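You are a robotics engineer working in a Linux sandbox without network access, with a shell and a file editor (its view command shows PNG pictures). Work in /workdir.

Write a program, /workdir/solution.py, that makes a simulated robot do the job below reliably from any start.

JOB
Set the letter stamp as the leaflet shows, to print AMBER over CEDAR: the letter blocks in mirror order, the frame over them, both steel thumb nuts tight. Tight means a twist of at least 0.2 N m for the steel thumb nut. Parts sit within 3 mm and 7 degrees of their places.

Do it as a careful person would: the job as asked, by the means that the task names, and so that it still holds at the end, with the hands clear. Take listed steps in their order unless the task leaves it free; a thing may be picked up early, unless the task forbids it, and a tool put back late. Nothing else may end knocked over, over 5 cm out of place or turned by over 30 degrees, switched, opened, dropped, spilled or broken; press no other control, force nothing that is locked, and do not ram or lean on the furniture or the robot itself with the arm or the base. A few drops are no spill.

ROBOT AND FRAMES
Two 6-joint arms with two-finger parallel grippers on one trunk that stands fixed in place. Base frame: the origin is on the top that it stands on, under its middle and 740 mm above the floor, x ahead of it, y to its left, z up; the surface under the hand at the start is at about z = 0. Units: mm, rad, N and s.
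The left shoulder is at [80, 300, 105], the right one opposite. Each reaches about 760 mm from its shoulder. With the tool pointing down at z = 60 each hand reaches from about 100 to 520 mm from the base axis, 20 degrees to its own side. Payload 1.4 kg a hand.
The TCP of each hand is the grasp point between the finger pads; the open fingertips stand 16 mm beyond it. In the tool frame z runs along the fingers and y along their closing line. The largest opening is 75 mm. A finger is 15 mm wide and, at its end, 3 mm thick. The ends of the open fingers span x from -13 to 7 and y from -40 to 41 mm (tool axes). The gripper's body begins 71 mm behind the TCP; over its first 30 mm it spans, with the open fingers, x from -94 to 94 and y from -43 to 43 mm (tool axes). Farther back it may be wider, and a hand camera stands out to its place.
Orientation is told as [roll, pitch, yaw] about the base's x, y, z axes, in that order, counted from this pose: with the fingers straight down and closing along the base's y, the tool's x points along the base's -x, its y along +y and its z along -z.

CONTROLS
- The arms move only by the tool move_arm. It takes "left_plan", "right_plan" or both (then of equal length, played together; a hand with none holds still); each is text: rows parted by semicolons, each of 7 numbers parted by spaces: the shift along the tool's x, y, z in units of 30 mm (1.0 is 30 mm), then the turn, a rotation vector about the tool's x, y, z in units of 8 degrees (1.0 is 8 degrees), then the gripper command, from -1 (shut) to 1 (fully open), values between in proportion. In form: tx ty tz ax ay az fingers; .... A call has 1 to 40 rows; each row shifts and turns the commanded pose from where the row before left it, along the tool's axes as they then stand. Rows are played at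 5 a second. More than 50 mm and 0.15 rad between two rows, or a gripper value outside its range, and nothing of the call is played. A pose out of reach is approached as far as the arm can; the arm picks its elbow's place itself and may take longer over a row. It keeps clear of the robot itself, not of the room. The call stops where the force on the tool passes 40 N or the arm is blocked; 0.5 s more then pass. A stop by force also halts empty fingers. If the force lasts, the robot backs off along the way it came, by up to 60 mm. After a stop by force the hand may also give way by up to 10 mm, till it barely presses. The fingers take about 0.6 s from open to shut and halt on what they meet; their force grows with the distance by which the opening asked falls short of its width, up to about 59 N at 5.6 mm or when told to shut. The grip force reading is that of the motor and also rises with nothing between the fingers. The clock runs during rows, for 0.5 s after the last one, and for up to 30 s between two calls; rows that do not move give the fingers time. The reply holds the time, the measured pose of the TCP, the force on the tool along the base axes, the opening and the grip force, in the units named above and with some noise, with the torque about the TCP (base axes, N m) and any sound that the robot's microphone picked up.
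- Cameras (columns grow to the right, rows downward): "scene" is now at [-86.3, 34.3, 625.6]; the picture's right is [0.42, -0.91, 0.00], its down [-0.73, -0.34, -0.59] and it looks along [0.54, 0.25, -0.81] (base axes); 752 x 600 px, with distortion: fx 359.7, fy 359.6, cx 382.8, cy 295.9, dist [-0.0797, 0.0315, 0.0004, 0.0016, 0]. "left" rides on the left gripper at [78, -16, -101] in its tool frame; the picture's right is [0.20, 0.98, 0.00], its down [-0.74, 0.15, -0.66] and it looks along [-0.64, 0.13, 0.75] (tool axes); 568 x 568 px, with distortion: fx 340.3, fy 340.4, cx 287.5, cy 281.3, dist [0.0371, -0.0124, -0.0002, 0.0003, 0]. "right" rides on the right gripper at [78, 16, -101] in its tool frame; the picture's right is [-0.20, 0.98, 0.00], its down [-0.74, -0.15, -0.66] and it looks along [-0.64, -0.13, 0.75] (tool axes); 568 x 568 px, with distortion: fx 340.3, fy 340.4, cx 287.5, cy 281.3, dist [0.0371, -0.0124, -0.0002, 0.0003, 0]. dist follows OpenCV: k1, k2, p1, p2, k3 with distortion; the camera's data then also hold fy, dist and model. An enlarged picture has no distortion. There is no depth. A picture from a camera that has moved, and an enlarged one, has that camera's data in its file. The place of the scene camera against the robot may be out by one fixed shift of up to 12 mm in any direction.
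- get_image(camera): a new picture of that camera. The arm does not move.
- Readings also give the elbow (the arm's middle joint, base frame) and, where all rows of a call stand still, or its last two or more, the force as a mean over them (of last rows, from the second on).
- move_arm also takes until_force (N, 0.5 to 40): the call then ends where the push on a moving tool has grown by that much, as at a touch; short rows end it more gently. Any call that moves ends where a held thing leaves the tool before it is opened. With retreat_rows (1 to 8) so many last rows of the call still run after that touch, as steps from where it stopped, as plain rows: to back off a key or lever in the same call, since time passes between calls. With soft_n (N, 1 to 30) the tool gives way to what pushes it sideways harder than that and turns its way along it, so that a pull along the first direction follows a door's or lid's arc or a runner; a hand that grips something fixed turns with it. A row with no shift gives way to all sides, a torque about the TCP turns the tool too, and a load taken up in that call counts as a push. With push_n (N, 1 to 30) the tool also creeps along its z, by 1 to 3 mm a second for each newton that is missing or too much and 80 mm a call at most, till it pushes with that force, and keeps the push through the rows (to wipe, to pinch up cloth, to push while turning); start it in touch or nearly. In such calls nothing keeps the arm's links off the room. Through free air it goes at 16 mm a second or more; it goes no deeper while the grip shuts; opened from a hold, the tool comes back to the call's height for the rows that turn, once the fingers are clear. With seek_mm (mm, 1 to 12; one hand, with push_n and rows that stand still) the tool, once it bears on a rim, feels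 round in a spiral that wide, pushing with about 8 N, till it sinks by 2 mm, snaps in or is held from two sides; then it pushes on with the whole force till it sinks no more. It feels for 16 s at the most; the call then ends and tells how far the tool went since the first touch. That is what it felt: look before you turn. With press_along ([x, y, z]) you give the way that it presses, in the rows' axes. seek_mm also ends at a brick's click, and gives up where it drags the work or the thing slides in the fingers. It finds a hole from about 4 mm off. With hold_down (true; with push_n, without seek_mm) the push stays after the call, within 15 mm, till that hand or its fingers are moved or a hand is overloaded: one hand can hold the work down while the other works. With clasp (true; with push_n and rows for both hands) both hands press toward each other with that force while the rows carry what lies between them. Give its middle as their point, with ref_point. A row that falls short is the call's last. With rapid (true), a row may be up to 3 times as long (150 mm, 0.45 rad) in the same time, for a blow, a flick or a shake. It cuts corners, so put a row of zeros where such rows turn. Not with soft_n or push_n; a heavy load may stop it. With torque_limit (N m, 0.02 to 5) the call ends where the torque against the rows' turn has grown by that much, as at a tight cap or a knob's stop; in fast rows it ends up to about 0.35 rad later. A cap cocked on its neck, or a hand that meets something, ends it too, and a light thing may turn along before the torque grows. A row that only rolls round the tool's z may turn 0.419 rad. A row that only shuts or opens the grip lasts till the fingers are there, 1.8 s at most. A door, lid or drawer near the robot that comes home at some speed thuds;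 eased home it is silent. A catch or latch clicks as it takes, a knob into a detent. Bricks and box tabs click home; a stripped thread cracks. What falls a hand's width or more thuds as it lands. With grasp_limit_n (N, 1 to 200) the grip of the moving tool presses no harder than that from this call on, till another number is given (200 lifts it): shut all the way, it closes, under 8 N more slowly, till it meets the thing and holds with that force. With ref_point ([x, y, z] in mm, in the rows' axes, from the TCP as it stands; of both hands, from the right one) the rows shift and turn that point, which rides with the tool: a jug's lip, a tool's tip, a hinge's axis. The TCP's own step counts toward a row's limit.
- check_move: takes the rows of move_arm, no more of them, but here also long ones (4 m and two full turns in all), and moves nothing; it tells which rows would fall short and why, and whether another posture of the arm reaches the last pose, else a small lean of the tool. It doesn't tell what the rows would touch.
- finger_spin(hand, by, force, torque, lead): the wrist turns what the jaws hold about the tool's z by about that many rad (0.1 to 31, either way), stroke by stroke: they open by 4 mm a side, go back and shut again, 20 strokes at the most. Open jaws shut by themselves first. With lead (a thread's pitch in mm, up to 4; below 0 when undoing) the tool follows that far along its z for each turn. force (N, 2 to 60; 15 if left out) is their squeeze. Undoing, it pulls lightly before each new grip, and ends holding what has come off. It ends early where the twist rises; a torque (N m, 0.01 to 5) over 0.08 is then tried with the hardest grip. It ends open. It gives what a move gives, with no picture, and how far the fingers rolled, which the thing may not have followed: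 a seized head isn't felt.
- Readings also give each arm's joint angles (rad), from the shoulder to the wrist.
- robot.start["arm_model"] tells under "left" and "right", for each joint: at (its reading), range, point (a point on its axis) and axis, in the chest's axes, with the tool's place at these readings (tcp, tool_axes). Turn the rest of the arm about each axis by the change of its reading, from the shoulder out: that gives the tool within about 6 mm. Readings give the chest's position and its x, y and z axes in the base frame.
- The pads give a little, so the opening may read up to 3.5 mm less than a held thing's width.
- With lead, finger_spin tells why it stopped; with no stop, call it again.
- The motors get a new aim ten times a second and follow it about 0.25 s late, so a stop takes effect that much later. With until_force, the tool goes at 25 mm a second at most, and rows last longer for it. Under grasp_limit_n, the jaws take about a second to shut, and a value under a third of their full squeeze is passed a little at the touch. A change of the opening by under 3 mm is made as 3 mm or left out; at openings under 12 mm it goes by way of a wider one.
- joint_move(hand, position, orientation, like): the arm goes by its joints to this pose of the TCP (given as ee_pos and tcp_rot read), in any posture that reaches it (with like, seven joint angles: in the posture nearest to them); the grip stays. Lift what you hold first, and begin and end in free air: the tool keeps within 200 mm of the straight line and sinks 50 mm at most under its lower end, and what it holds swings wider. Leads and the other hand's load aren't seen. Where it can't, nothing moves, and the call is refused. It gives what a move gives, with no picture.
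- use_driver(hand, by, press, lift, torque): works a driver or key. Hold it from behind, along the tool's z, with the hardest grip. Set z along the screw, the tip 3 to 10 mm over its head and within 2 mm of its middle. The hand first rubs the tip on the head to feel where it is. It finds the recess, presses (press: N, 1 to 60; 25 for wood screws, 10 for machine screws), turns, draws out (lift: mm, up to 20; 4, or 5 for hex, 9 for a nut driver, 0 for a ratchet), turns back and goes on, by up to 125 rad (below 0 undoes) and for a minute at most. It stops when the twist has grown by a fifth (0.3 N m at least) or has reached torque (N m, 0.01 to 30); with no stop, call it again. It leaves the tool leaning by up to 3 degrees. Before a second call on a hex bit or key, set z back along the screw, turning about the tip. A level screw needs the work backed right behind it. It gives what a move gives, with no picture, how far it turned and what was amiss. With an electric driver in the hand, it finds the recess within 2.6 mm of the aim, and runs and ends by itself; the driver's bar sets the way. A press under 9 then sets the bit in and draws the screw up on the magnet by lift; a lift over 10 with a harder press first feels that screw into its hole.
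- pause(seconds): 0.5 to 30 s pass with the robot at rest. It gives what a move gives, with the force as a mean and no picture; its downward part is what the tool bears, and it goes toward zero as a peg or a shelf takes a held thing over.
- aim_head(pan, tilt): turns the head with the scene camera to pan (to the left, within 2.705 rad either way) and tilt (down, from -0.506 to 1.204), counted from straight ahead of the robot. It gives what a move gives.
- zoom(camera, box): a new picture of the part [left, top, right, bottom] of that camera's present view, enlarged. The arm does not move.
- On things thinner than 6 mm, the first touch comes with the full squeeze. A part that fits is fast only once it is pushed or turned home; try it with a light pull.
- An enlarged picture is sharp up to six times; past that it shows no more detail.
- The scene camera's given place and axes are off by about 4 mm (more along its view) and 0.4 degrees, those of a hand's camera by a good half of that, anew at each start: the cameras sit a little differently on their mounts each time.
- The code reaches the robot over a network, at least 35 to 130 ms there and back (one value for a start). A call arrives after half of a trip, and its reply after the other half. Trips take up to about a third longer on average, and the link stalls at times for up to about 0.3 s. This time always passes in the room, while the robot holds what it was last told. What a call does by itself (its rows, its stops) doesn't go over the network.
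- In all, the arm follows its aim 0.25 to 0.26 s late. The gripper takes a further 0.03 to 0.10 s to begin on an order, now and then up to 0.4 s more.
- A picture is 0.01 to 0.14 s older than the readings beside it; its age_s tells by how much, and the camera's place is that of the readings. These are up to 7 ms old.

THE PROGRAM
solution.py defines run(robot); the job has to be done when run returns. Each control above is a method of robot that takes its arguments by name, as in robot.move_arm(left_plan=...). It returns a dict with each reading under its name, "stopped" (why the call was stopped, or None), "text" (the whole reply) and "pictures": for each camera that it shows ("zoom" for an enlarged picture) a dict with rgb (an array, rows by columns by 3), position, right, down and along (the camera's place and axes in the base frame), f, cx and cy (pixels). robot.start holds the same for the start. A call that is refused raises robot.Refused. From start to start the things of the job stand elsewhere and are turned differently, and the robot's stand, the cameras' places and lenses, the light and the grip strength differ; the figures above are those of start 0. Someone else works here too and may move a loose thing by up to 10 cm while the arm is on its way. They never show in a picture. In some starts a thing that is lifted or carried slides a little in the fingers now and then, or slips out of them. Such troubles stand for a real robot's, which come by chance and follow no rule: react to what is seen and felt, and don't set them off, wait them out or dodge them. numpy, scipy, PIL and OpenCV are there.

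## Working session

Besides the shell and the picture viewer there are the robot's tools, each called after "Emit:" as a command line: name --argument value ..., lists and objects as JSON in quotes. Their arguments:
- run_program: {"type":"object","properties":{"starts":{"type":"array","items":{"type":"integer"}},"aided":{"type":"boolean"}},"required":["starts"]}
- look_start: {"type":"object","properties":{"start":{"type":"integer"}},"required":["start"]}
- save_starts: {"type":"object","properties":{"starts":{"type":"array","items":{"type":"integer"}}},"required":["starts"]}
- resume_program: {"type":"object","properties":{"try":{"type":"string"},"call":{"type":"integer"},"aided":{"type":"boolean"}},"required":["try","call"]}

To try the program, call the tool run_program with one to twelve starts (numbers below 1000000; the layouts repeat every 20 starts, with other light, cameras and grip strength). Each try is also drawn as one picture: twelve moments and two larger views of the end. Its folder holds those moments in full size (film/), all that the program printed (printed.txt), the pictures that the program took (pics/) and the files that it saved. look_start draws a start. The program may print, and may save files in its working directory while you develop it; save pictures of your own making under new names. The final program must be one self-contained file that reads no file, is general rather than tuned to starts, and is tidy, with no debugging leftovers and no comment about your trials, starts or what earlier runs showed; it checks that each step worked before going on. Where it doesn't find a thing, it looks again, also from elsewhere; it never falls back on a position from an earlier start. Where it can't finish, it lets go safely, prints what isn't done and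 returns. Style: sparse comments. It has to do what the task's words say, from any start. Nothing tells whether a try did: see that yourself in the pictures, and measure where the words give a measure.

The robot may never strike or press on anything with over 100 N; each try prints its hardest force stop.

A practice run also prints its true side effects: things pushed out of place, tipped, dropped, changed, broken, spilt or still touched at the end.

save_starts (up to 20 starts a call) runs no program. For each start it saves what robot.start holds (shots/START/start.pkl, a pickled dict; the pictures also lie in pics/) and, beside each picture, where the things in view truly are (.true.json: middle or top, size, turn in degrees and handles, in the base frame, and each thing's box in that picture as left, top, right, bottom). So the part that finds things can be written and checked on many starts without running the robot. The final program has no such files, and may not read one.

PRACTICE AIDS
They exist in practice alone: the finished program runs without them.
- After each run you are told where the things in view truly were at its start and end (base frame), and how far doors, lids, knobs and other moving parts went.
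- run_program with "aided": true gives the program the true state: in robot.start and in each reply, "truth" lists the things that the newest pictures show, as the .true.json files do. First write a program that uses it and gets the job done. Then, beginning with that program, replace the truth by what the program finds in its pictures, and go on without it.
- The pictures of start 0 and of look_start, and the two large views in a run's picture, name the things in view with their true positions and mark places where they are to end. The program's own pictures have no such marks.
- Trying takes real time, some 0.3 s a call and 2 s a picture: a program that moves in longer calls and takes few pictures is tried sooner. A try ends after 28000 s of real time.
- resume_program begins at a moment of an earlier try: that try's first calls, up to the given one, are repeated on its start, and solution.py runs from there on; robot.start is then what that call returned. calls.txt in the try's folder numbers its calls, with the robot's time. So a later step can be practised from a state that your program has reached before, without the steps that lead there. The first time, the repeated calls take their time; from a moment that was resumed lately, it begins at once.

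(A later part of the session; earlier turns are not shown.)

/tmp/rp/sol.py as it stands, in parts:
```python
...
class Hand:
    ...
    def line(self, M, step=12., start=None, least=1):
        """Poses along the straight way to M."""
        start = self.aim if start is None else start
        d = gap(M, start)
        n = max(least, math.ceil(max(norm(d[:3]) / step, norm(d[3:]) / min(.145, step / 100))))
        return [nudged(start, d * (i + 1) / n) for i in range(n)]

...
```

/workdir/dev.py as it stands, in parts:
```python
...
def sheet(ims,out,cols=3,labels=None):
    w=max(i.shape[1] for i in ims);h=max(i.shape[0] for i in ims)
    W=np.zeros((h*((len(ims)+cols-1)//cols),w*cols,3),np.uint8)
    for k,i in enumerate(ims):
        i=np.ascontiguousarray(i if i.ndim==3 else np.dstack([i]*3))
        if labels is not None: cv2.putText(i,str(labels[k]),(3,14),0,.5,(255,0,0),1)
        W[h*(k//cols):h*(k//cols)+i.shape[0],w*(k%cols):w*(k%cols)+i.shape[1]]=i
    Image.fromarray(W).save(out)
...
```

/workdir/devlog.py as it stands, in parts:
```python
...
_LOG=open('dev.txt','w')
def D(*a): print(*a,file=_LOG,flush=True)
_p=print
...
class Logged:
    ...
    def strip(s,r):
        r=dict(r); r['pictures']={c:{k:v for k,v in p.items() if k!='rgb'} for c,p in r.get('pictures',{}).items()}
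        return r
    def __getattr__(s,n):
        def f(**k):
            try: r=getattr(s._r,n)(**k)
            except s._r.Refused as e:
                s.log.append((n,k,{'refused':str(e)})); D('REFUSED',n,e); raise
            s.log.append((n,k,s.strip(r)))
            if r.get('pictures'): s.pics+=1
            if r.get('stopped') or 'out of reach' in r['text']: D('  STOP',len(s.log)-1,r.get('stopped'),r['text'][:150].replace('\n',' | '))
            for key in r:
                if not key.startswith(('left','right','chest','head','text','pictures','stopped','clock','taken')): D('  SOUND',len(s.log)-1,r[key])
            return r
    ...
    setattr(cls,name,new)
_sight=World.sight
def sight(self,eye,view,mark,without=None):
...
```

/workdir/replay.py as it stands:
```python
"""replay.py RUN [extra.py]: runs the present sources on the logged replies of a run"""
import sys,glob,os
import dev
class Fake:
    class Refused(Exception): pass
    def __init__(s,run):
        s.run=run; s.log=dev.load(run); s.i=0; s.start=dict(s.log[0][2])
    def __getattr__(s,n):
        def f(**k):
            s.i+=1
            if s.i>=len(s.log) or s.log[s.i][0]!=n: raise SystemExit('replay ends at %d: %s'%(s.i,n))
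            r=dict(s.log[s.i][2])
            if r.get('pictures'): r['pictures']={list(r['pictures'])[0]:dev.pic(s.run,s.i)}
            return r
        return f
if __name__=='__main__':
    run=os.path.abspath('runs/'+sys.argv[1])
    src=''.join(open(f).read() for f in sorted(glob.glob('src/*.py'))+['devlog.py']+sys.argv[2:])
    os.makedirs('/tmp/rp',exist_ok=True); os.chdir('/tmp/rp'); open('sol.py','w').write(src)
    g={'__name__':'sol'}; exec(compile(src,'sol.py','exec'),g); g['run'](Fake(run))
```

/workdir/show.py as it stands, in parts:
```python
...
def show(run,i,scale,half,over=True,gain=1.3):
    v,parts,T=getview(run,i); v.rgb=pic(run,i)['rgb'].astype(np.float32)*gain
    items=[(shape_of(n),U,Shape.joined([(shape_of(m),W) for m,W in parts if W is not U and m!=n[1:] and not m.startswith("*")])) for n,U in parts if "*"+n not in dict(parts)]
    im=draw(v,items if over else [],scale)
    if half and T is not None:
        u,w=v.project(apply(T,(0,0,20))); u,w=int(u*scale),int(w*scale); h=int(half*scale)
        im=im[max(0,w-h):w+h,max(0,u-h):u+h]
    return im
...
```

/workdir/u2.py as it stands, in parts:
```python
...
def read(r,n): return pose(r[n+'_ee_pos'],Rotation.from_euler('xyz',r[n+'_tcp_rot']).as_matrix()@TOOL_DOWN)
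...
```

Emit:
run_program --starts '[20,21,22,23,24,25]'

```text
start 20: the program ran to its end; ended at 441 s after 254 calls; force stops 0; side effects: type frame is still touched; picture: runs/021_start20/film.png
truly, at the start (base frame, mm): brass letter holder middle [258.0, 111.0, 21.0], turned -88.0 degrees; letter a middle [396.0, 174.0, 19.0], turned -91.0 degrees; letter a middle [395.0, 132.0, 19.0], turned -91.0 degrees; letter b middle [395.0, 90.0, 19.0], turned -91.0 degrees; letter c middle [394.0, 48.0, 19.0], turned -91.0 degrees; letter d middle [393.0, 6.0, 19.0], turned -91.0 degrees; letter e middle [392.0, -36.0, 19.0], turned -91.0 degrees; letter e middle [391.0, -78.0, 19.0], turned -91.0 degrees; letter m middle [351.0, 91.0, 19.0], turned -91.0 degrees; letter r middle [349.0, 7.0, 19.0], turned -91.0 degrees; letter r middle [348.0, -35.0, 19.0], turned -91.0 degrees; locking frame middle [453.0, 107.0, 21.0], turned -91.0 degrees; steel thumb nut middle [451.0, -11.0, 14.0], turned 89.0 degrees; steel thumb nut middle [450.0, -69.0, 14.0], turned 89.0 degrees; mould pipe middle [433.0, -225.0, 50.0], turned -90.0 degrees; mould pipe middle [343.0, -225.0, 50.0], turned -90.0 degrees
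truly, at the end (base frame, mm): brass letter holder middle [258.0, 111.0, 21.0], turned -88.0 degrees; letter a middle [241.0, 127.0, 25.0], turned -88.0 degrees; letter a middle [276.0, 80.0, 25.0], turned -88.0 degrees; letter b middle [275.0, 112.0, 25.0], turned -89.0 degrees; letter c middle [242.0, 80.0, 25.0], turned -89.0 degrees; letter d middle [241.0, 111.0, 25.0], turned -88.0 degrees; letter e middle [275.0, 127.0, 25.0], turned -88.0 degrees; letter e middle [242.0, 95.0, 25.0], turned -88.0 degrees; letter m middle [276.0, 96.0, 25.0], turned -88.0 degrees; letter r middle [274.0, 143.0, 25.0], turned -88.0 degrees; letter r middle [240.0, 142.0, 25.0], turned -88.0 degrees; locking frame middle [254.0, 351.0, 156.0], turned 16.0 degrees; steel thumb nut middle [451.0, -11.0, 14.0], turned 89.0 degrees; steel thumb nut middle [450.0, -69.0, 14.0], turned 89.0 degrees; cross divider middle [262.0, 390.0, 29.0], turned -90.0 degrees; cross divider middle [228.0, 390.0, 29.0], turned -90.0 degrees
Not done: the holder is not where it was
calls 255 pics 116

start 21: the program ran to its end; ended at 464 s after 230 calls; force stops 0; side effects: none; picture: runs/021_start21/film.png
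truly, at the start (base frame, mm): brass letter holder middle [199.0, -12.0, 21.0], turned 132.0 degrees; letter a middle [399.0, 49.0, 19.0], turned -87.0 degrees; letter a middle [401.0, 7.0, 19.0], turned -87.0 degrees; letter b middle [403.0, -35.0, 19.0], turned -87.0 degrees; letter c middle [406.0, -77.0, 19.0], turned -87.0 degrees; letter d middle [408.0, -118.0, 19.0], turned -87.0 degrees; letter e middle [410.0, -160.0, 19.0], turned -87.0 degrees; letter e middle [412.0, -202.0, 19.0], turned -87.0 degrees; letter m middle [359.0, -37.0, 19.0], turned -87.0 degrees; letter r middle [364.0, -121.0, 19.0], turned -87.0 degrees; letter r middle [366.0, -163.0, 19.0], turned -87.0 degrees; locking frame middle [460.0, -14.0, 21.0], turned -87.0 degrees; steel thumb nut middle [466.0, -132.0, 14.0], turned 93.0 degrees; steel thumb nut middle [469.0, -189.0, 14.0], turned 93.0 degrees; mould pipe middle [433.0, -325.0, 50.0], turned -90.0 degrees; long divider middle [398.0, 290.0, 29.0], turned -90.0 degrees
truly, at the end (base frame, mm): brass letter holder middle [199.0, -12.0, 21.0], turned 132.0 degrees; letter a middle [223.0, -13.0, 25.0], turned 131.0 degrees; letter a middle [166.0, 0.0, 25.0], turned 132.0 degrees; letter b middle [187.0, -24.0, 25.0], turned 131.0 degrees; letter c middle [191.0, 22.0, 25.0], turned 131.0 degrees; letter d middle [212.0, -2.0, 25.0], turned 132.0 degrees; letter e middle [197.0, -36.0, 25.0], turned 132.0 degrees; letter e middle [202.0, 10.0, 25.0], turned 132.0 degrees; letter m middle [176.0, -12.0, 25.0], turned 131.0 degrees; letter r middle [207.0, -47.0, 25.0], turned 131.0 degrees; letter r middle [232.0, -25.0, 25.0], turned 132.0 degrees; locking frame middle [460.0, -14.0, 21.0], turned -87.0 degrees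; steel thumb nut middle [466.0, -132.0, 14.0], turned 93.0 degrees; steel thumb nut middle [469.0, -189.0, 14.0], turned 93.0 degrees; mould pipe middle [253.0, -325.0, 50.0], turned -90.0 degrees; mould pipe middle [343.0, -325.0, 50.0], turned -90.0 degrees
Not done: the tray is not where it was
calls 231 pics 97

start 22: the program ran to its end; ended at 159 s after 83 calls; force stops 1, the hardest at 44 N; side effects: type m1 is still touched; picture: runs/021_start22/film.png
truly, at the start (base frame, mm): brass letter holder middle [262.0, 91.0, 21.0], turned 94.0 degrees; letter a middle [406.0, 76.0, 19.0], turned -90.0 degrees; letter a middle [406.0, 34.0, 19.0], turned -90.0 degrees; letter b middle [406.0, -8.0, 19.0], turned -90.0 degrees; letter c middle [406.0, -50.0, 19.0], turned -90.0 degrees; letter d middle [406.0, -92.0, 19.0], turned -90.0 degrees; letter e middle [406.0, -134.0, 19.0], turned -90.0 degrees; letter e middle [406.0, -176.0, 19.0], turned -90.0 degrees; letter m middle [362.0, -8.0, 19.0], turned -90.0 degrees; letter r middle [362.0, -92.0, 19.0], turned -90.0 degrees; letter r middle [362.0, -134.0, 19.0], turned -90.0 degrees; locking frame middle [464.0, 10.0, 21.0], turned -90.0 degrees; steel thumb nut middle [464.0, -108.0, 14.0], turned 90.0 degrees; steel thumb nut middle [464.0, -166.0, 14.0], turned 90.0 degrees; mould pipe middle [433.0, -325.0, 50.0], turned -90.0 degrees; mould pipe middle [343.0, -325.0, 50.0], turned -90.0 degrees
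truly, at the end (base frame, mm): brass letter holder middle [262.0, 91.0, 21.0], turned 94.0 degrees; letter a middle [243.0, 121.0, 25.0], turned 94.0 degrees; letter a middle [406.0, 34.0, 19.0], turned -90.0 degrees; letter b middle [406.0, -8.0, 19.0], turned -90.0 degrees; letter c middle [406.0, -50.0, 19.0], turned -90.0 degrees; letter d middle [406.0, -92.0, 19.0], turned -90.0 degrees; letter e middle [406.0, -134.0, 19.0], turned -90.0 degrees; letter e middle [406.0, -176.0, 19.0], turned -90.0 degrees; letter m middle [253.0, 357.0, 149.0], turned -168.0 degrees; letter r middle [362.0, -92.0, 19.0], turned -90.0 degrees; letter r middle [362.0, -134.0, 19.0], turned -90.0 degrees; locking frame middle [464.0, 10.0, 21.0], turned -90.0 degrees; steel thumb nut middle [464.0, -108.0, 14.0], turned 90.0 degrees; steel thumb nut middle [464.0, -166.0, 14.0], turned 90.0 degrees; mould pipe middle [253.0, -325.0, 50.0], turned -90.0 degrees; mould pipe middle [343.0, -325.0, 50.0], turned -90.0 degrees
Not done: the left hand stopped: stopped in row 15 (left hand): the force on the tool passed its limit at 44 N (the readings are from after the stop); the commanded pose is now the measured one
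calls 84 pics 38

start 23: the program ran to its end; ended at 658 s after 322 calls; force stops 0; side effects: type d1 is still touched; picture: runs/021_start23/film.png
truly, at the start (base frame, mm): brass letter holder middle [164.0, 40.0, 21.0], turned 113.0 degrees; letter a middle [332.0, 184.0, 19.0], turned -74.0 degrees; letter a middle [343.0, 144.0, 19.0], turned -74.0 degrees; letter b middle [355.0, 104.0, 19.0], turned -74.0 degrees; letter c middle [367.0, 63.0, 19.0], turned -74.0 degrees; letter d middle [378.0, 23.0, 19.0], turned -74.0 degrees; letter e middle [390.0, -17.0, 19.0], turned -74.0 degrees; letter e middle [402.0, -58.0, 19.0], turned -74.0 degrees; letter m middle [313.0, 91.0, 19.0], turned -74.0 degrees; letter r middle [336.0, 11.0, 19.0], turned -74.0 degrees; letter r middle [348.0, -30.0, 19.0], turned -74.0 degrees; locking frame middle [406.0, 137.0, 21.0], turned -74.0 degrees; steel thumb nut middle [439.0, 24.0, 14.0], turned 106.0 degrees; steel thumb nut middle [455.0, -32.0, 14.0], turned 106.0 degrees; mould pipe middle [433.0, -225.0, 50.0], turned -90.0 degrees; mould pipe middle [343.0, -225.0, 50.0], turned -90.0 degrees
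truly, at the end (base frame, mm): brass letter holder middle [164.0, 40.0, 21.0], turned 113.0 degrees; letter a middle [186.0, 32.0, 25.0], turned 113.0 degrees; letter a middle [137.0, 62.0, 25.0], turned 113.0 degrees; letter b middle [149.0, 33.0, 25.0], turned 113.0 degrees; letter c middle [367.0, 63.0, 19.0], turned -74.0 degrees; letter d middle [252.0, -351.0, 152.0], turned -16.0 degrees; letter e middle [390.0, -17.0, 19.0], turned -74.0 degrees; letter e middle [155.0, 19.0, 25.0], turned 113.0 degrees; letter m middle [142.0, 48.0, 25.0], turned 113.0 degrees; letter r middle [161.0, 4.0, 25.0], turned 113.0 degrees; letter r middle [192.0, 18.0, 25.0], turned 112.0 degrees; locking frame middle [406.0, 137.0, 21.0], turned -74.0 degrees; steel thumb nut middle [439.0, 24.0, 14.0], turned 106.0 degrees; steel thumb nut middle [455.0, -32.0, 14.0], turned 106.0 degrees; cross divider middle [262.0, 390.0, 29.0], turned -90.0 degrees; cross divider middle [228.0, 390.0, 29.0], turned -90.0 degrees
Not done: the tray is not where it was
calls 323 pics 134

start 24: the program ran to its end; ended at 576 s after 275 calls; force stops 1, the hardest at 47 N; side effects: type d1 is still touched; picture: runs/021_start24/film.png
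truly, at the start (base frame, mm): brass letter holder middle [156.0, -15.0, 21.0], turned 126.0 degrees; letter a middle [358.0, 88.0, 19.0], turned -82.0 degrees; letter a middle [364.0, 46.0, 19.0], turned -82.0 degrees; letter b middle [370.0, 4.0, 19.0], turned -82.0 degrees; letter c middle [375.0, -37.0, 19.0], turned -82.0 degrees; letter d middle [381.0, -79.0, 19.0], turned -82.0 degrees; letter e middle [387.0, -120.0, 19.0], turned -82.0 degrees; letter e middle [392.0, -162.0, 19.0], turned -82.0 degrees; letter m middle [326.0, -1.0, 19.0], turned -82.0 degrees; letter r middle [337.0, -85.0, 19.0], turned -82.0 degrees; letter r middle [343.0, -126.0, 19.0], turned -82.0 degrees; locking frame middle [425.0, 30.0, 21.0], turned -82.0 degrees; steel thumb nut middle [441.0, -87.0, 14.0], turned 98.0 degrees; steel thumb nut middle [448.0, -144.0, 14.0], turned 98.0 degrees; mould pipe middle [433.0, -325.0, 50.0], turned -90.0 degrees; mould pipe middle [343.0, -325.0, 50.0], turned -90.0 degrees
truly, at the end (base frame, mm): brass letter holder middle [156.0, -15.0, 21.0], turned 126.0 degrees; letter a middle [179.0, -18.0, 25.0], turned 126.0 degrees; letter a middle [124.0, 1.0, 25.0], turned 126.0 degrees; letter b middle [142.0, -25.0, 25.0], turned 126.0 degrees; letter c middle [375.0, -36.0, 19.0], turned -82.0 degrees; letter d middle [242.0, -353.0, 138.0], turned -9.0 degrees; letter e middle [151.0, -38.0, 25.0], turned 126.0 degrees; letter e middle [392.0, -161.0, 19.0], turned -82.0 degrees; letter m middle [133.0, -13.0, 25.0], turned 125.0 degrees; letter r middle [188.0, -31.0, 25.0], turned 126.0 degrees; letter r middle [160.0, -51.0, 25.0], turned 125.0 degrees; locking frame middle [425.0, 31.0, 21.0], turned -82.0 degrees; steel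 thumb nut middle [441.0, -86.0, 14.0], turned 98.0 degrees; steel thumb nut middle [448.0, -143.0, 14.0], turned 98.0 degrees; mould pipe middle [253.0, -325.0, 50.0], turned -90.0 degrees; mould pipe middle [343.0, -325.0, 50.0], turned -90.0 degrees
Not done: the right hand stopped: stopped in row 14 (right hand): the force on the tool passed its limit at 47 N (the readings are from after the stop); the commanded pose is now the measured one
calls 276 pics 117

start 25: the program ran to its end; ended at 769 s after 360 calls; force stops 0; side effects: none; picture: runs/021_start25/film.png
truly, at the start (base frame, mm): brass letter holder middle [156.0, -19.0, 21.0], turned 158.0 degrees; letter a middle [347.0, 151.0, 19.0], turned -84.0 degrees; letter a middle [352.0, 109.0, 19.0], turned -84.0 degrees; letter b middle [357.0, 67.0, 19.0], turned -84.0 degrees; letter c middle [361.0, 26.0, 19.0], turned -84.0 degrees; letter d middle [366.0, -16.0, 19.0], turned -84.0 degrees; letter e middle [370.0, -58.0, 19.0], turned -84.0 degrees; letter e middle [375.0, -100.0, 19.0], turned -84.0 degrees; letter m middle [313.0, 63.0, 19.0], turned -84.0 degrees; letter r middle [322.0, -21.0, 19.0], turned -84.0 degrees; letter r middle [327.0, -63.0, 19.0], turned -84.0 degrees; locking frame middle [412.0, 92.0, 21.0], turned -84.0 degrees; steel thumb nut middle [425.0, -26.0, 14.0], turned 96.0 degrees; steel thumb nut middle [431.0, -83.0, 14.0], turned 96.0 degrees; mould pipe middle [433.0, -225.0, 50.0], turned -90.0 degrees; mould pipe middle [343.0, -225.0, 50.0], turned -90.0 degrees
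truly, at the end (base frame, mm): brass letter holder middle [156.0, -19.0, 21.0], turned 158.0 degrees; letter a middle [121.0, -22.0, 25.0], turned 158.0 degrees; letter a middle [332.0, 102.0, 19.0], turned -80.0 degrees; letter b middle [149.0, -34.0, 25.0], turned 157.0 degrees; letter c middle [369.0, 39.0, 19.0], turned -85.0 degrees; letter d middle [372.0, -3.0, 19.0], turned -85.0 degrees; letter e middle [164.0, -40.0, 25.0], turned 158.0 degrees; letter e middle [380.0, -87.0, 19.0], turned -85.0 degrees; letter m middle [135.0, -29.0, 25.0], turned 158.0 degrees; letter r middle [178.0, -46.0, 25.0], turned 158.0 degrees; letter r middle [191.0, -15.0, 25.0], turned 158.0 degrees; locking frame middle [421.0, 104.0, 21.0], turned -85.0 degrees; steel thumb nut middle [432.0, -14.0, 14.0], turned 95.0 degrees; steel thumb nut middle [437.0, -72.0, 14.0], turned 95.0 degrees; cross divider middle [262.0, 390.0, 29.0], turned -90.0 degrees; cross divider middle [228.0, 390.0, 29.0], turned -90.0 degrees
Not done: A does not go into its place
calls 361 pics 147
```

```bash
cd /workdir && cat > lg.sh <<'E'
#!/bin/sh
# lg.sh run n : tidy tail
tail -n ${2:-12} runs/$1/dev.txt | sed 's/array//g; s/np.float64//g; s/  */ /g; s/(the readings.*//; s/([(]*\[/[/g' | cut -c1-140
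E
chmod +x lg.sh; for s in 20 21 22 23 24; do echo == $s; ./lg.sh 021_start$s 11; done
```

```text
== 20
fingers left True [ 2.15 2.42 -2.87 0.03 0.01 -0.03]
fingers right True [-1.84 0.11 -1.12 -0.15 0. 0.09]
Not done: the holder is not where it was
== 21
fingers left True [ 0.88 -0.05 0.1 0.25 -0.01 -0.15]
fingers right True [ 4.41 -1.07 -2.97 0. -0.01 0.03]
Not done: the tray is not where it was
== 22
fingers left True [-2.83 -2.52 3.59 0.21 0.01 -0.11]
fingers right True [ 1.97 0.53 -4.6 -0.05 -0.02 0.05]
Not done: the left hand stopped: stopped in row 15 (left hand): the force on the tool passed its limit at 44 N 
== 23
fingers left True [ 1.33 0.83 0.23 0.07 -0.04 -0.06]
fingers right True [-1.78 -1.45 2.76 -0.09 -0.01 0.07]
Not done: the tray is not where it was
== 24
fingers left True [ 2.72 -1.87 -2.04 0.08 0.02 -0.06]
fingers right True [ 1.24 -0.76 -2.28 -0.12 -0.02 0.09]
Not done: the right hand stopped: stopped in row 14 (right hand): the force on the tool passed its limit at 47 N 
```

```bash
cd /workdir && for s in 20 21 22 23 24 25; do echo == $s; grep -v "sight\|refit\|settled\|in_hand\|fingers\|orient\|grip" runs/021_start$s/dev.txt | awk '/try/{n++; next} / set /{printf "%s(%d) ", $1,n; n=0; next} /left|right/&&!/STOP|Not/{printf "[%s %s %s] ",$2,substr($3,1,1),substr($4,1,1); next} {print substr($0,1,70)}'; done
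```

```text
== 20
Not done: the holder is not where it was
== 21
Not done: the tray is not where it was
== 22
Not done: the left hand stopped: stopped in row 15 (left hand): the fo
== 23
Not done: the tray is not where it was
== 24
Not done: the right hand stopped: stopped in row 14 (right hand): the 
== 25
Not done: A does not go into its place
```

```bash
cd /workdir && sed -i 's/^def D(\*a): print(\*a,file=_LOG,flush=True)/def D(*a): _p(*a,file=_LOG,flush=True)/' devlog.py && cat > sm.sh <<'E'
#!/bin/sh
for r in "$@"; do echo; echo "== $r"; grep -v "\] sight\|\] refit\|settled\|in_hand\|^fingers\|orient\|\] grip" runs/$r/dev.txt | awk '/^   try/{n++; next} / set /{printf "%s(%d) ", $1,n; n=0; next} /^[A-Za-z]+ [0-9.]+ (left|right)/{printf "[%s%s%s] ",$2,substr($3,1,1),($4=="True"?"":"*"); next} /^   None/{printf "."; next} {print substr($0,1,90)}'; done
E
chmod +x sm.sh; for s in 20 21 22 23 24 25; do python replay.py 021_start$s >/dev/null 2>&1; cp /tmp/rp/dev.txt runs/021_start$s/; done; ./sm.sh 021_start2{0,1,2,3,4,5};  for s in 20 21 22 23 24; do echo == $s; ./lg.sh 021_start$s 9; done
```

```text
== 021_start20
  SOUND 8 
  SOUND 9 
[0.1l]   SOUND 20 
  SOUND 22 
  SOUND 24 
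  SOUND 27 
A(1) [0.3l]   SOUND 36 
  SOUND 38 
  SOUND 40 
  SOUND 43 
M(1) [0.3l]   SOUND 52 
  SOUND 54 
  SOUND 56 
  SOUND 59 
B(1) [6.8l]   SOUND 68 
  SOUND 70 
  SOUND 72 
  SOUND 75 
E(1) [0.3l]   SOUND 86 
  SOUND 88 
  SOUND 90 
  SOUND 92 
  SOUND 94 
  SOUND 97 
R(1) [0.0l]   SOUND 106 
  SOUND 108 
  SOUND 110 
  SOUND 112 
  SOUND 115 
C(1) [4.1l]   SOUND 126 
  SOUND 128 
  SOUND 130 
  SOUND 132 
  SOUND 134 
  SOUND 136 
  SOUND 138 
  SOUND 140 
  SOUND 142 
   put back 4.025981842010429
  SOUND 146 
[3.5l]   SOUND 160 
  SOUND 162 
  SOUND 164 
  SOUND 166 
  SOUND 168 
  SOUND 171 
E(4) [0.8l]   SOUND 180 
  SOUND 182 
  SOUND 184 
  SOUND 187 
D(1) [0.5l]   SOUND 196 
  SOUND 198 
  SOUND 200 
  SOUND 202 
  SOUND 204 
  SOUND 206 
  SOUND 208 
  SOUND 211 
A(1) [1.7l]   SOUND 222 
  SOUND 224 
  SOUND 226 
  SOUND 228 
  SOUND 230 
  SOUND 233 
R(1) [0.0l] Not done: the holder is not where it was
  SOUND 253 
  SOUND 254 

== 021_start21
  SOUND 8 
  SOUND 9 
[4.1r]   SOUND 24 
  SOUND 26 
  SOUND 28 
  SOUND 30 
  SOUND 33 
R(1) [6.9r]   SOUND 44 
  SOUND 46 
  SOUND 48 
  SOUND 50 
  SOUND 53 
E(1) [5.6r]   SOUND 66 
  SOUND 68 
  SOUND 70 
  SOUND 73 
B(1) [2.8r]   SOUND 86 
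  SOUND 88 
  SOUND 90 
  SOUND 93 
M(1) [11.0r]   SOUND 106 
  SOUND 108 
  SOUND 110 
  SOUND 112 
  SOUND 114 
  SOUND 117 
A(1) [5.7r]   SOUND 127 
  SOUND 129 
  SOUND 131 
  SOUND 134 
R(1) [7.8r]   SOUND 146 
  SOUND 148 
  SOUND 150 
  SOUND 152 
  SOUND 155 
A(1) [1.4r]   SOUND 168 
  SOUND 170 
  SOUND 172 
  SOUND 175 
D(1) [2.2r]   SOUND 188 
  SOUND 190 
  SOUND 192 
  SOUND 195 
E(1) [5.6r]   SOUND 208 
  SOUND 210 
  SOUND 212 
  SOUND 214 
  SOUND 216 
  SOUND 218 
  SOUND 221 
C(1) [3.5r] Not done: the tray is not where it was
  SOUND 229 
  SOUND 230 

== 021_start22
  SOUND 8 
  SOUND 9 
[12.9l]   SOUND 22 
  SOUND 24 
  SOUND 26 
  SOUND 28 
  SOUND 30 
  SOUND 32 
  SOUND 34 
  SOUND 36 
  SOUND 38 
  SOUND 40 
  SOUND 42 
  SOUND 44 
  SOUND 47 
A(3) [12.8l*]   SOUND 57 
[2.9l]   SOUND 72 
  SOUND 74 
  SOUND 76 
  STOP 77 stopped in row 15 (left hand): the force on the tool passed its limit at 44 N (t
  SOUND 77 1, the hardest at 44 N
Not done: the left hand stopped: stopped in row 15 (left hand): the force on the tool pass
  SOUND 79 1, the hardest at 44 N
  SOUND 80 1, the hardest at 44 N
  SOUND 82 
  SOUND 83 

== 021_start23
  SOUND 8 
  SOUND 9 
[6.5r]   SOUND 26 
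  SOUND 28 
  SOUND 30 
  SOUND 32 
  SOUND 34 
  SOUND 36 
  SOUND 38 
   put back 4.784356329560649
  SOUND 43 
[3.0r]   SOUND 58 
  SOUND 60 
  SOUND 62 
  SOUND 65 
R(2) [7.9r]   SOUND 78 
  SOUND 80 
  SOUND 82 
  SOUND 84 
   put back 5.511872049273074
  SOUND 89 
[7.9r]   SOUND 104 
  SOUND 106 
  SOUND 108 
  SOUND 110 
  SOUND 112 
  SOUND 114 
  SOUND 117 
E(2) [13.3l*]   SOUND 130 
[0.7l]   SOUND 142 
  SOUND 144 
  SOUND 146 
  SOUND 149 
B(1) [11.2l*]   SOUND 157 
[1.2l]   SOUND 171 
  SOUND 173 
  SOUND 175 
  SOUND 177 
  SOUND 179 
  SOUND 181 
  SOUND 183 
  SOUND 186 
M(1) [11.1l*]   SOUND 196 
[0.9l]   SOUND 210 
  SOUND 212 
  SOUND 214 
  SOUND 217 
A(1) [7.8r]   SOUND 232 
  SOUND 234 
  SOUND 236 
  SOUND 238 
   put back 5.978989743583621
  SOUND 243 
[4.3r]   SOUND 258 
  SOUND 260 
  SOUND 262 
  SOUND 264 
  SOUND 267 
R(2) [27.3l*]   SOUND 280 
[7.4l]   SOUND 295 
  SOUND 297 
  SOUND 299 
  SOUND 301 
  SOUND 304 
A(1) [9.1r] Not done: the tray is not where it was
  SOUND 321 
  SOUND 322 

== 021_start24
  SOUND 8 
  SOUND 9 
[5.8r]   SOUND 26 
  SOUND 28 
  SOUND 30 
  SOUND 32 
  SOUND 35 
R(1) [8.5r]   SOUND 45 
  SOUND 47 
  SOUND 49 
  SOUND 51 
  SOUND 53 
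  SOUND 55 
  SOUND 58 
E(1) [15.0r*]   SOUND 70 
[5.3l]   SOUND 89 
  SOUND 91 
  SOUND 93 
  SOUND 95 
  SOUND 98 
B(1) [11.7l*]   SOUND 106 
[1.4l]   SOUND 119 
  SOUND 121 
  SOUND 123 
  SOUND 125 
  SOUND 127 
  SOUND 129 
  SOUND 131 
  SOUND 134 
M(1) [11.1l*]   SOUND 144 
[1.5l]   SOUND 158 
  SOUND 160 
  SOUND 162 
  SOUND 165 
A(1) [5.1r]   SOUND 178 
  SOUND 180 
  SOUND 182 
  SOUND 185 
R(1) [21.6l*]   SOUND 196 
[3.5l]   SOUND 208 
  SOUND 210 
  SOUND 212 
  SOUND 214 
  SOUND 217 
A(1) [9.8r]   SOUND 232 
  SOUND 234 
  SOUND 236 
  SOUND 238 
  SOUND 240 
  SOUND 242 
  SOUND 244 
   put back 7.130223516972233
  SOUND 249 
[6.6r]   SOUND 266 
  SOUND 268 
  STOP 269 stopped in row 14 (right hand): the force on the tool passed its limit at 47 N 
  SOUND 269 1, the hardest at 47 N
Not done: the right hand stopped: stopped in row 14 (right hand): the force on the tool pa
  SOUND 271 1, the hardest at 47 N
  SOUND 272 1, the hardest at 47 N
  SOUND 274 
  SOUND 275 

== 021_start25
  SOUND 8 
  SOUND 9 
[5.8r]   SOUND 26 
  SOUND 28 
  SOUND 30 
  SOUND 32 
  SOUND 34 
  SOUND 36 
  SOUND 38 
  SOUND 41 
R(1) [2.0r]   SOUND 52 
  SOUND 54 
  SOUND 56 
  SOUND 58 
  SOUND 60 
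  SOUND 62 
  SOUND 64 
  SOUND 67 
E(1) [5.2r]   SOUND 77 
  SOUND 79 
  SOUND 81 
  SOUND 83 
  SOUND 86 
B(1) [6.2r]   SOUND 96 
   put back 3.3303351074597485
  SOUND 101 
[6.1r]   SOUND 114 
  SOUND 116 
  SOUND 118 
  SOUND 121 
M(1) [16.2l]   SOUND 135 
  SOUND 137 
  SOUND 139 
  SOUND 141 
   put back 4.441985201502708
  SOUND 145 
[10.8l]   SOUND 159 
  SOUND 161 
  SOUND 163 
  SOUND 165 
  SOUND 167 
  SOUND 169 
  SOUND 171 
   put back 4.309037275642116
  SOUND 175 
[12.4l]   SOUND 189 
  SOUND 191 
  SOUND 193 
  SOUND 195 
  SOUND 197 
   put back 4.172140623341011
  SOUND 201 
[12.2l]   SOUND 215 
  SOUND 217 
  SOUND 219 
  SOUND 221 
  SOUND 224 
A(4) [3.8r]   SOUND 239 
  SOUND 241 
  SOUND 243 
  SOUND 246 
R(1) [3.3r]   SOUND 258 
  SOUND 260 
  SOUND 262 
  SOUND 264 
  SOUND 266 
   put back 6.080063397511471
  SOUND 271 
[3.3r]   SOUND 286 
   put back 3.0722630138040357
  SOUND 291 
[3.5r]   SOUND 306 
   put back 3.212235116314956
  SOUND 311 
[3.6r]   SOUND 326 
   put back 3.0851283923958817
  SOUND 331 
[3.7r]   SOUND 346 
   put back 4.8387836951605605
  SOUND 351 
Not done: A does not go into its place
  SOUND 359 
  SOUND 360 
== 20
 [244] in_hand frame [-0.26 0.26 1.28 -0.23 -0.44 0.23] 0.93 278
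 [244] sight left holder [ 0.05, -0.16, -0.18, -0.05, -0.01, -0.03]), 0.81, 0.99, 109) 0.0
 [246] in_hand frame [-0.27 0.24 1.23 -0.26 -0.46 0.24] 0.91 278
 [246] sight left holder [ 0.21, 0.28, -0.07, 0.04, 0.01, 0.01]), 0.83, 0.96, 96) 0.1
 [248] in_hand frame [-0.27 0.3 1.32 -0.21 -0.38 0.19] 0.94 276
 [248] sight left holder None 0.3
Not done: the holder is not where it was
 SOUND 253 
 SOUND 254 
== 21
 SOUND 221 
 [221] sight right holder [-0.12, -0.03, 0.58, 0.05, -0.09, 0.03]), 0.9, 1.0, 264) 0.1
 [221] refit C [ 0.03 -0.07 -0.15 0.51 0.25 -0.37] 0.9 35 
C set [ 0.03 -0.07 -0.15 0.51 0.25 -0.37] 0.9
frame 3.5 right True
 [224] sight right tray None 0.3
Not done: the tray is not where it was
 SOUND 229 
 SOUND 230 
== 22
 [76] in_hand M [-5.39 -0.21 -4.32 -0.03 -2.46 -0.27] 0.73 15
 [76] sight left holder [ 0.59, 0.63, -0.22, -0.07, 0.15, 0.12]), 0.93, 0.95, 219) 0.1
 STOP 77 stopped in row 15 (left hand): the force on the tool passed its limit at 44 N 
 SOUND 77 1, the hardest at 44 N
Not done: the left hand stopped: stopped in row 15 (left hand): the force on the tool passed its limit at 44 N 
 SOUND 79 1, the hardest at 44 N
 SOUND 80 1, the hardest at 44 N
 SOUND 82 
 SOUND 83 
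== 23
 [310] refit D [-0.04 0.22 0. -0. -0. 0.11] 0.92 49 
 [312] sight right tray [-0.15, 0.01, -0.03, -0.02, -0.01, 0.01]), 0.85, 0.81, 269) 0.1
 [312] refit D [-0. -0.03 0. -0. -0. -0.11] 0.89 49 
 [312] settled [ 0.31 -0.41 -0.64 -0.03 -0.07 -0.24]
 [314] grip 14.0 True
 [315] sight right tray None 0.3
Not done: the tray is not where it was
 SOUND 321 
 SOUND 322 
== 24
 [268] in_hand D [10.08 -0.01 0.95 -0.13 -0.15 -0.23] 0.78 50
 [268] sight right holder [-0.45, -1.93, -2.43, -0.2 , 0.09, -0.21]), 0.91, 1.0, 430) 0.1
 STOP 269 stopped in row 14 (right hand): the force on the tool passed its limit at 47 N 
 SOUND 269 1, the hardest at 47 N
Not done: the right hand stopped: stopped in row 14 (right hand): the force on the tool passed its limit at 47 N 
 SOUND 271 1, the hardest at 47 N
 SOUND 272 1, the hardest at 47 N
 SOUND 274 
 SOUND 275 
```

```bash
cd /workdir && python - <<'E'
s=open('devlog.py').read()
a=s.index("            for key in r:"); b=s.index("            return r\n        return f")
s=s[:a]+"            for line in r['text'].split('\\n'):\n                if 'sound' in line.lower() or 'heard' in line.lower(): D('  HEARD',len(s.log)-1,line)\n"+s[b:]
open('devlog.py','w').write(s)
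E
for s in 20 21 22 23 24 25; do sed -i '/SOUND/d' runs/021_start$s/dev.txt; done
ih(){ grep "in_hand\|try\|put back" runs/021_start$1/dev.txt | sed -n "$2" | sed 's/  */ /g; s/\[ /[/g' | cut -c1-120; }
ih 20 '/\[126\]/,/\[168\]/p'; echo; ih 22 '/\[72\]/,/\[76\]/p'; echo; ih 25 '/\[258\]/,/\[346\]/p'; echo; ih 24 '/\[232\]/,/\[268\]/p'
```

```text
 [126] in_hand E [-0.14 -0.12 -0.36 -0.02 0.67 -0.13] 0.9 26
 [128] in_hand E [0.07 -0.18 -0.35 -0.13 1.36 -0.19] 0.91 28
 [130] in_hand E [0.14 -0.25 -0.32 -0.22 1.8 -0.23] 0.95 27
 try 0 [-0.48 -0.12 -2.05] [-0.83 0.19 0.12] -> [-0.31 0.02 -0.45] [-0.73 0.47 -0.08] [-1.6, 3.1, 19.6]
 [132] in_hand E [0.23 -0.34 -0.33 -0.2 2.11 -0.23] 0.97 27
 [134] in_hand E [0.2 -0.24 -0.25 -0.25 2.3 -0.25] 0.93 27
 [136] in_hand E [0.15 -0.29 -0.13 -0.28 2.42 -0.26] 0.95 27
 try 1 [-0.04 -0.38 -0.36] [-0.28 0.14 -0.07] -> [-0.25 0.03 -0.28] [-0.23 0.09 -0.23] [-3.1, 4.6, 20.8]
 [138] in_hand E [0.12 -0.21 -0.04 -0.32 2.56 -0.29] 0.93 27
 [140] in_hand E [0.08 -0.22 0.07 -0.36 2.68 -0.3 ] 0.92 27
 [142] in_hand E [-1.19 -0.27 -3.84 -0.37 3.62 -0.28] 0.81 21
 try 2 [0.14 -0.01 0.16] [-0.09 0.14 0.14] -> [0.69 0.26 0.91] [-1.24 0.03 0.14] [-0.4, -0.1, 1.0]
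 put back 4.025981842010429
 [146] in_hand E [0.59 -0.19 -1.07 -0.38 1.97 -0.29] 0.85 27
 [160] in_hand E [0.09 -0.14 -0.21 -0.06 0.74 -0.05] 0.94 33
 [162] in_hand E [0.37 -0.21 -0.25 -0.11 1.35 -0.05] 0.97 33
 [164] in_hand E [0.44 -0.23 -0.26 -0.13 1.64 -0.11] 0.98 33
 [166] in_hand E [0.48 -0.27 -0.27 -0.13 1.79 -0.11] 0.92 33
 [168] in_hand E [-1.55 -0.24 -2.17 -0.15 2. -0.1 ] 0.82 26

 [72] in_hand M [0.05 -0.06 -0.02 -0.03 0.26 -0.12] 0.8 31
 [74] in_hand M [-4.47 -0.14 -1.8 -0.04 -0.22 -0.22] 0.76 19
 [76] in_hand M [-5.39 -0.21 -4.32 -0.03 -2.46 -0.27] 0.73 15

 [258] in_hand A [-1.02 0.14 -1.09 0. 1.24 0.07] 0.98 24
 [260] in_hand A [-0.76 0.23 -1.21 0.09 1.92 0.12] 0.98 25
 [262] in_hand A [-0.63 0.29 -1.31 0.19 2.24 0.16] 1.0 25
 [264] in_hand A [-0.56 0.31 -1.38 0.28 2.39 0.21] 1.0 25
 [266] in_hand A [-2.71 0.31 -5.43 0.27 -9.13 0.25] 0.8 19
 try 0 [-0.57 -0.04 -1.18] [0.12 0.05 0.06] -> [-3.72 -0.15 2.21] [4.44 10.59 0.16] [-0.6, -0.1, 0.6]
 put back 6.080063397511471
 [271] in_hand A [-0.08 0.34 -2.64 0.36 1.36 0.27] 0.82 25
 [286] in_hand A [-1.93 0.2 -2.38 0.12 1.3 0.13] 0.79 35
 put back 3.0722630138040357
 [291] in_hand A [-1.69 0.28 -2.56 0.22 1.54 0.17] 0.98 35
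 [306] in_hand A [-2.29 0.18 -2.25 0.03 2.03 0.07] 0.78 33
 put back 3.212235116314956
 [311] in_hand A [-2.17 0.26 -2.38 0.17 2.13 0.11] 0.97 33
 [326] in_hand A [-1.84 0.2 -2.47 0.11 1.41 0.12] 0.79 35
 put back 3.0851283923958817
 [331] in_hand A [-1.59 0.27 -2.69 0.21 1.62 0.15] 0.97 35
 [346] in_hand A [-3.39 0.16 -3.45 0.08 1.39 0.06] 0.82 25

 [232] in_hand D [0.08 0.03 -0.07 -0.05 0.43 0.02] 0.87 25
 [234] in_hand D [-0.02 0.05 -0.07 -0.02 0.09 -0.01] 0.8 25
 [236] in_hand D [-0.02 0.05 -0.07 -0.03 0. -0.04] 0.8 24
 [238] in_hand D [0.02 0.03 -0.1 -0.05 0.05 -0.03] 0.81 24
 [240] in_hand D [0.12 -0.01 -0.14 -0.06 0.16 -0.04] 0.85 27
 [242] in_hand D [0.18 0.03 -0.16 -0.04 0.26 -0.05] 0.82 26
 [244] in_hand D [-3.3 0.03 -6.32 -0.02 -8.79 -0.07] 0.78 16
 try 0 [-0.33 -0.21 0.67] [-0.11 0.01 0.12] -> [-1.2 0.2 0.32] [-7.27 -5.33 0.06] [-0.9, -0.2, 0.7]
 put back 7.130223516972233
 [249] in_hand D [-6.42 0.03 -10.67 -0.03 -7.74 -0.06] 0.88 11
 [266] in_hand D [0.52 0.02 0.15 0.01 0.09 -0.01] 0.8 26
 [268] in_hand D [10.08 -0.01 0.95 -0.13 -0.15 -0.23] 0.78 50
```

```bash
cd /workdir && cat > multi.py <<'E'
"""multi.py scale half cols run:idx ... (negative idx: no overlay)"""
from show import *
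scale=float(sys.argv[1]); half=int(sys.argv[2]); cols=int(sys.argv[3]); ims=[]; run=None
for a in sys.argv[4:]:
    if ':' in a: run,a=a.split(':')
    ims.append(show('runs/'+run,abs(int(a)),scale,half,int(a)>0))
sheet(ims,'/tmp/a.png',cols,[a[-6:] for a in sys.argv[4:]])
E
sed -i 's/^_sight=World.sight/_sight=World.sight/' devlog.py
for s in 20 22 24 25; do python replay.py 021_start$s >/dev/null 2>&1; done; python multi.py 1.6 95 5 021_start22:72 74 -74 021_start24:266 -268 021_start25:258 286 -286 021_start20:130 -130
```

```text
(no output)
```

View /tmp/a.png

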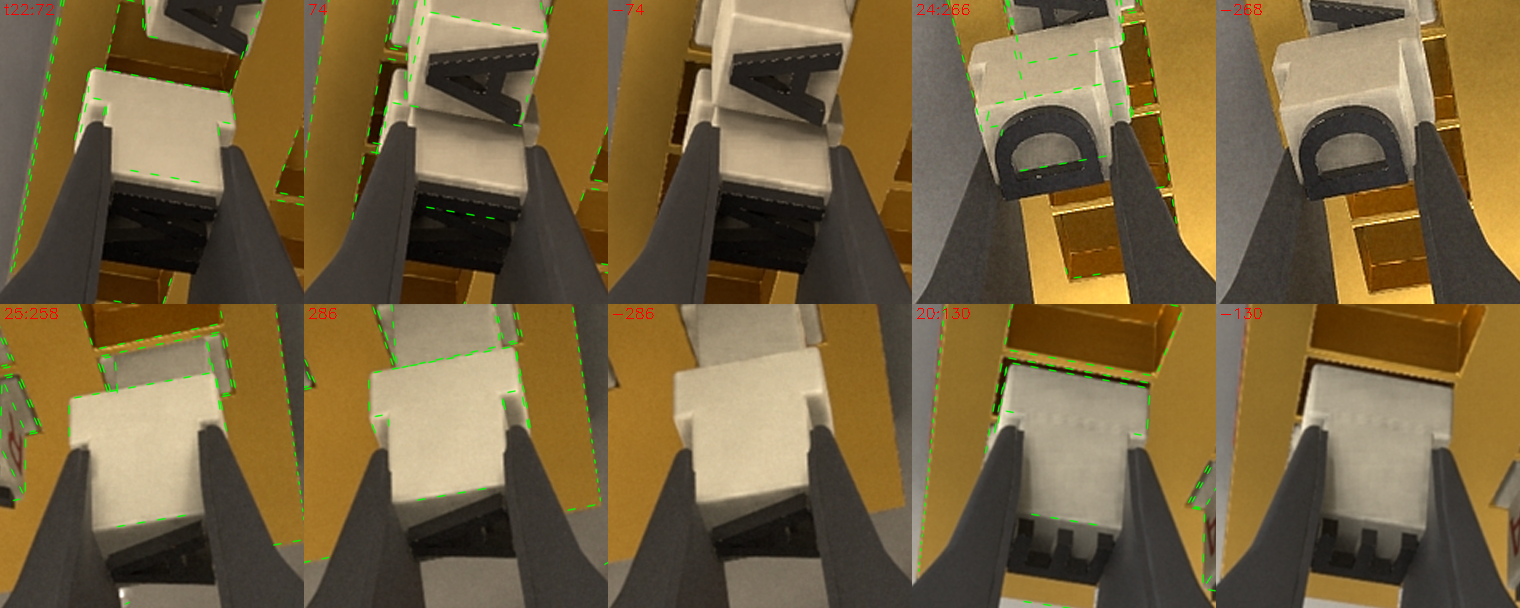

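```bash
cd /workdir && python multi.py 0.8 0 3 021_start20:248 021_start21:224 021_start23:315; grep "sight.*tray" runs/021_start25/dev.txt | sed 's/array//; s/  */ /g;s/[(,)]//g; s/\[ /[/g' | awk '{gsub(/\[/,"",$5); if ($5*$5+$6*$6>9) print}' | cut -c1-110
```

```text
[8] sight head tray 5.77 0.8 -5.71 0. -0.33 0.55] 0.94 0.99 755 0.6
[14] sight right tray -12.24 2.03 3.9 2.1 0.97 -5.47] 0.86 0.98 451 1.2
[124] sight left tray 0.39 -7.05 -1.1 -0.07 0.1 -0.28] 0.92 0.97 296 0.2
[270] sight right tray 10.63 1.25 0.73 0.33 0.3 -0.66] 0.7 0.87 279 0.3
[290] sight right tray 6.29 -0.56 -0.99 0.34 0.28 -0.82] 0.74 0.9 270 0.3
[310] sight right tray 4.84 -0.64 -1.09 -0.09 0.26 -1.01] 0.79 0.9 271 0.4
[330] sight right tray 4.02 -0.29 -0.78 -0.04 0.25 -0.89] 0.82 0.91 243 0.3
[350] sight right tray 3.89 -0.48 -0.66 -0.09 0.33 -0.87] 0.81 0.94 253 0.3
```

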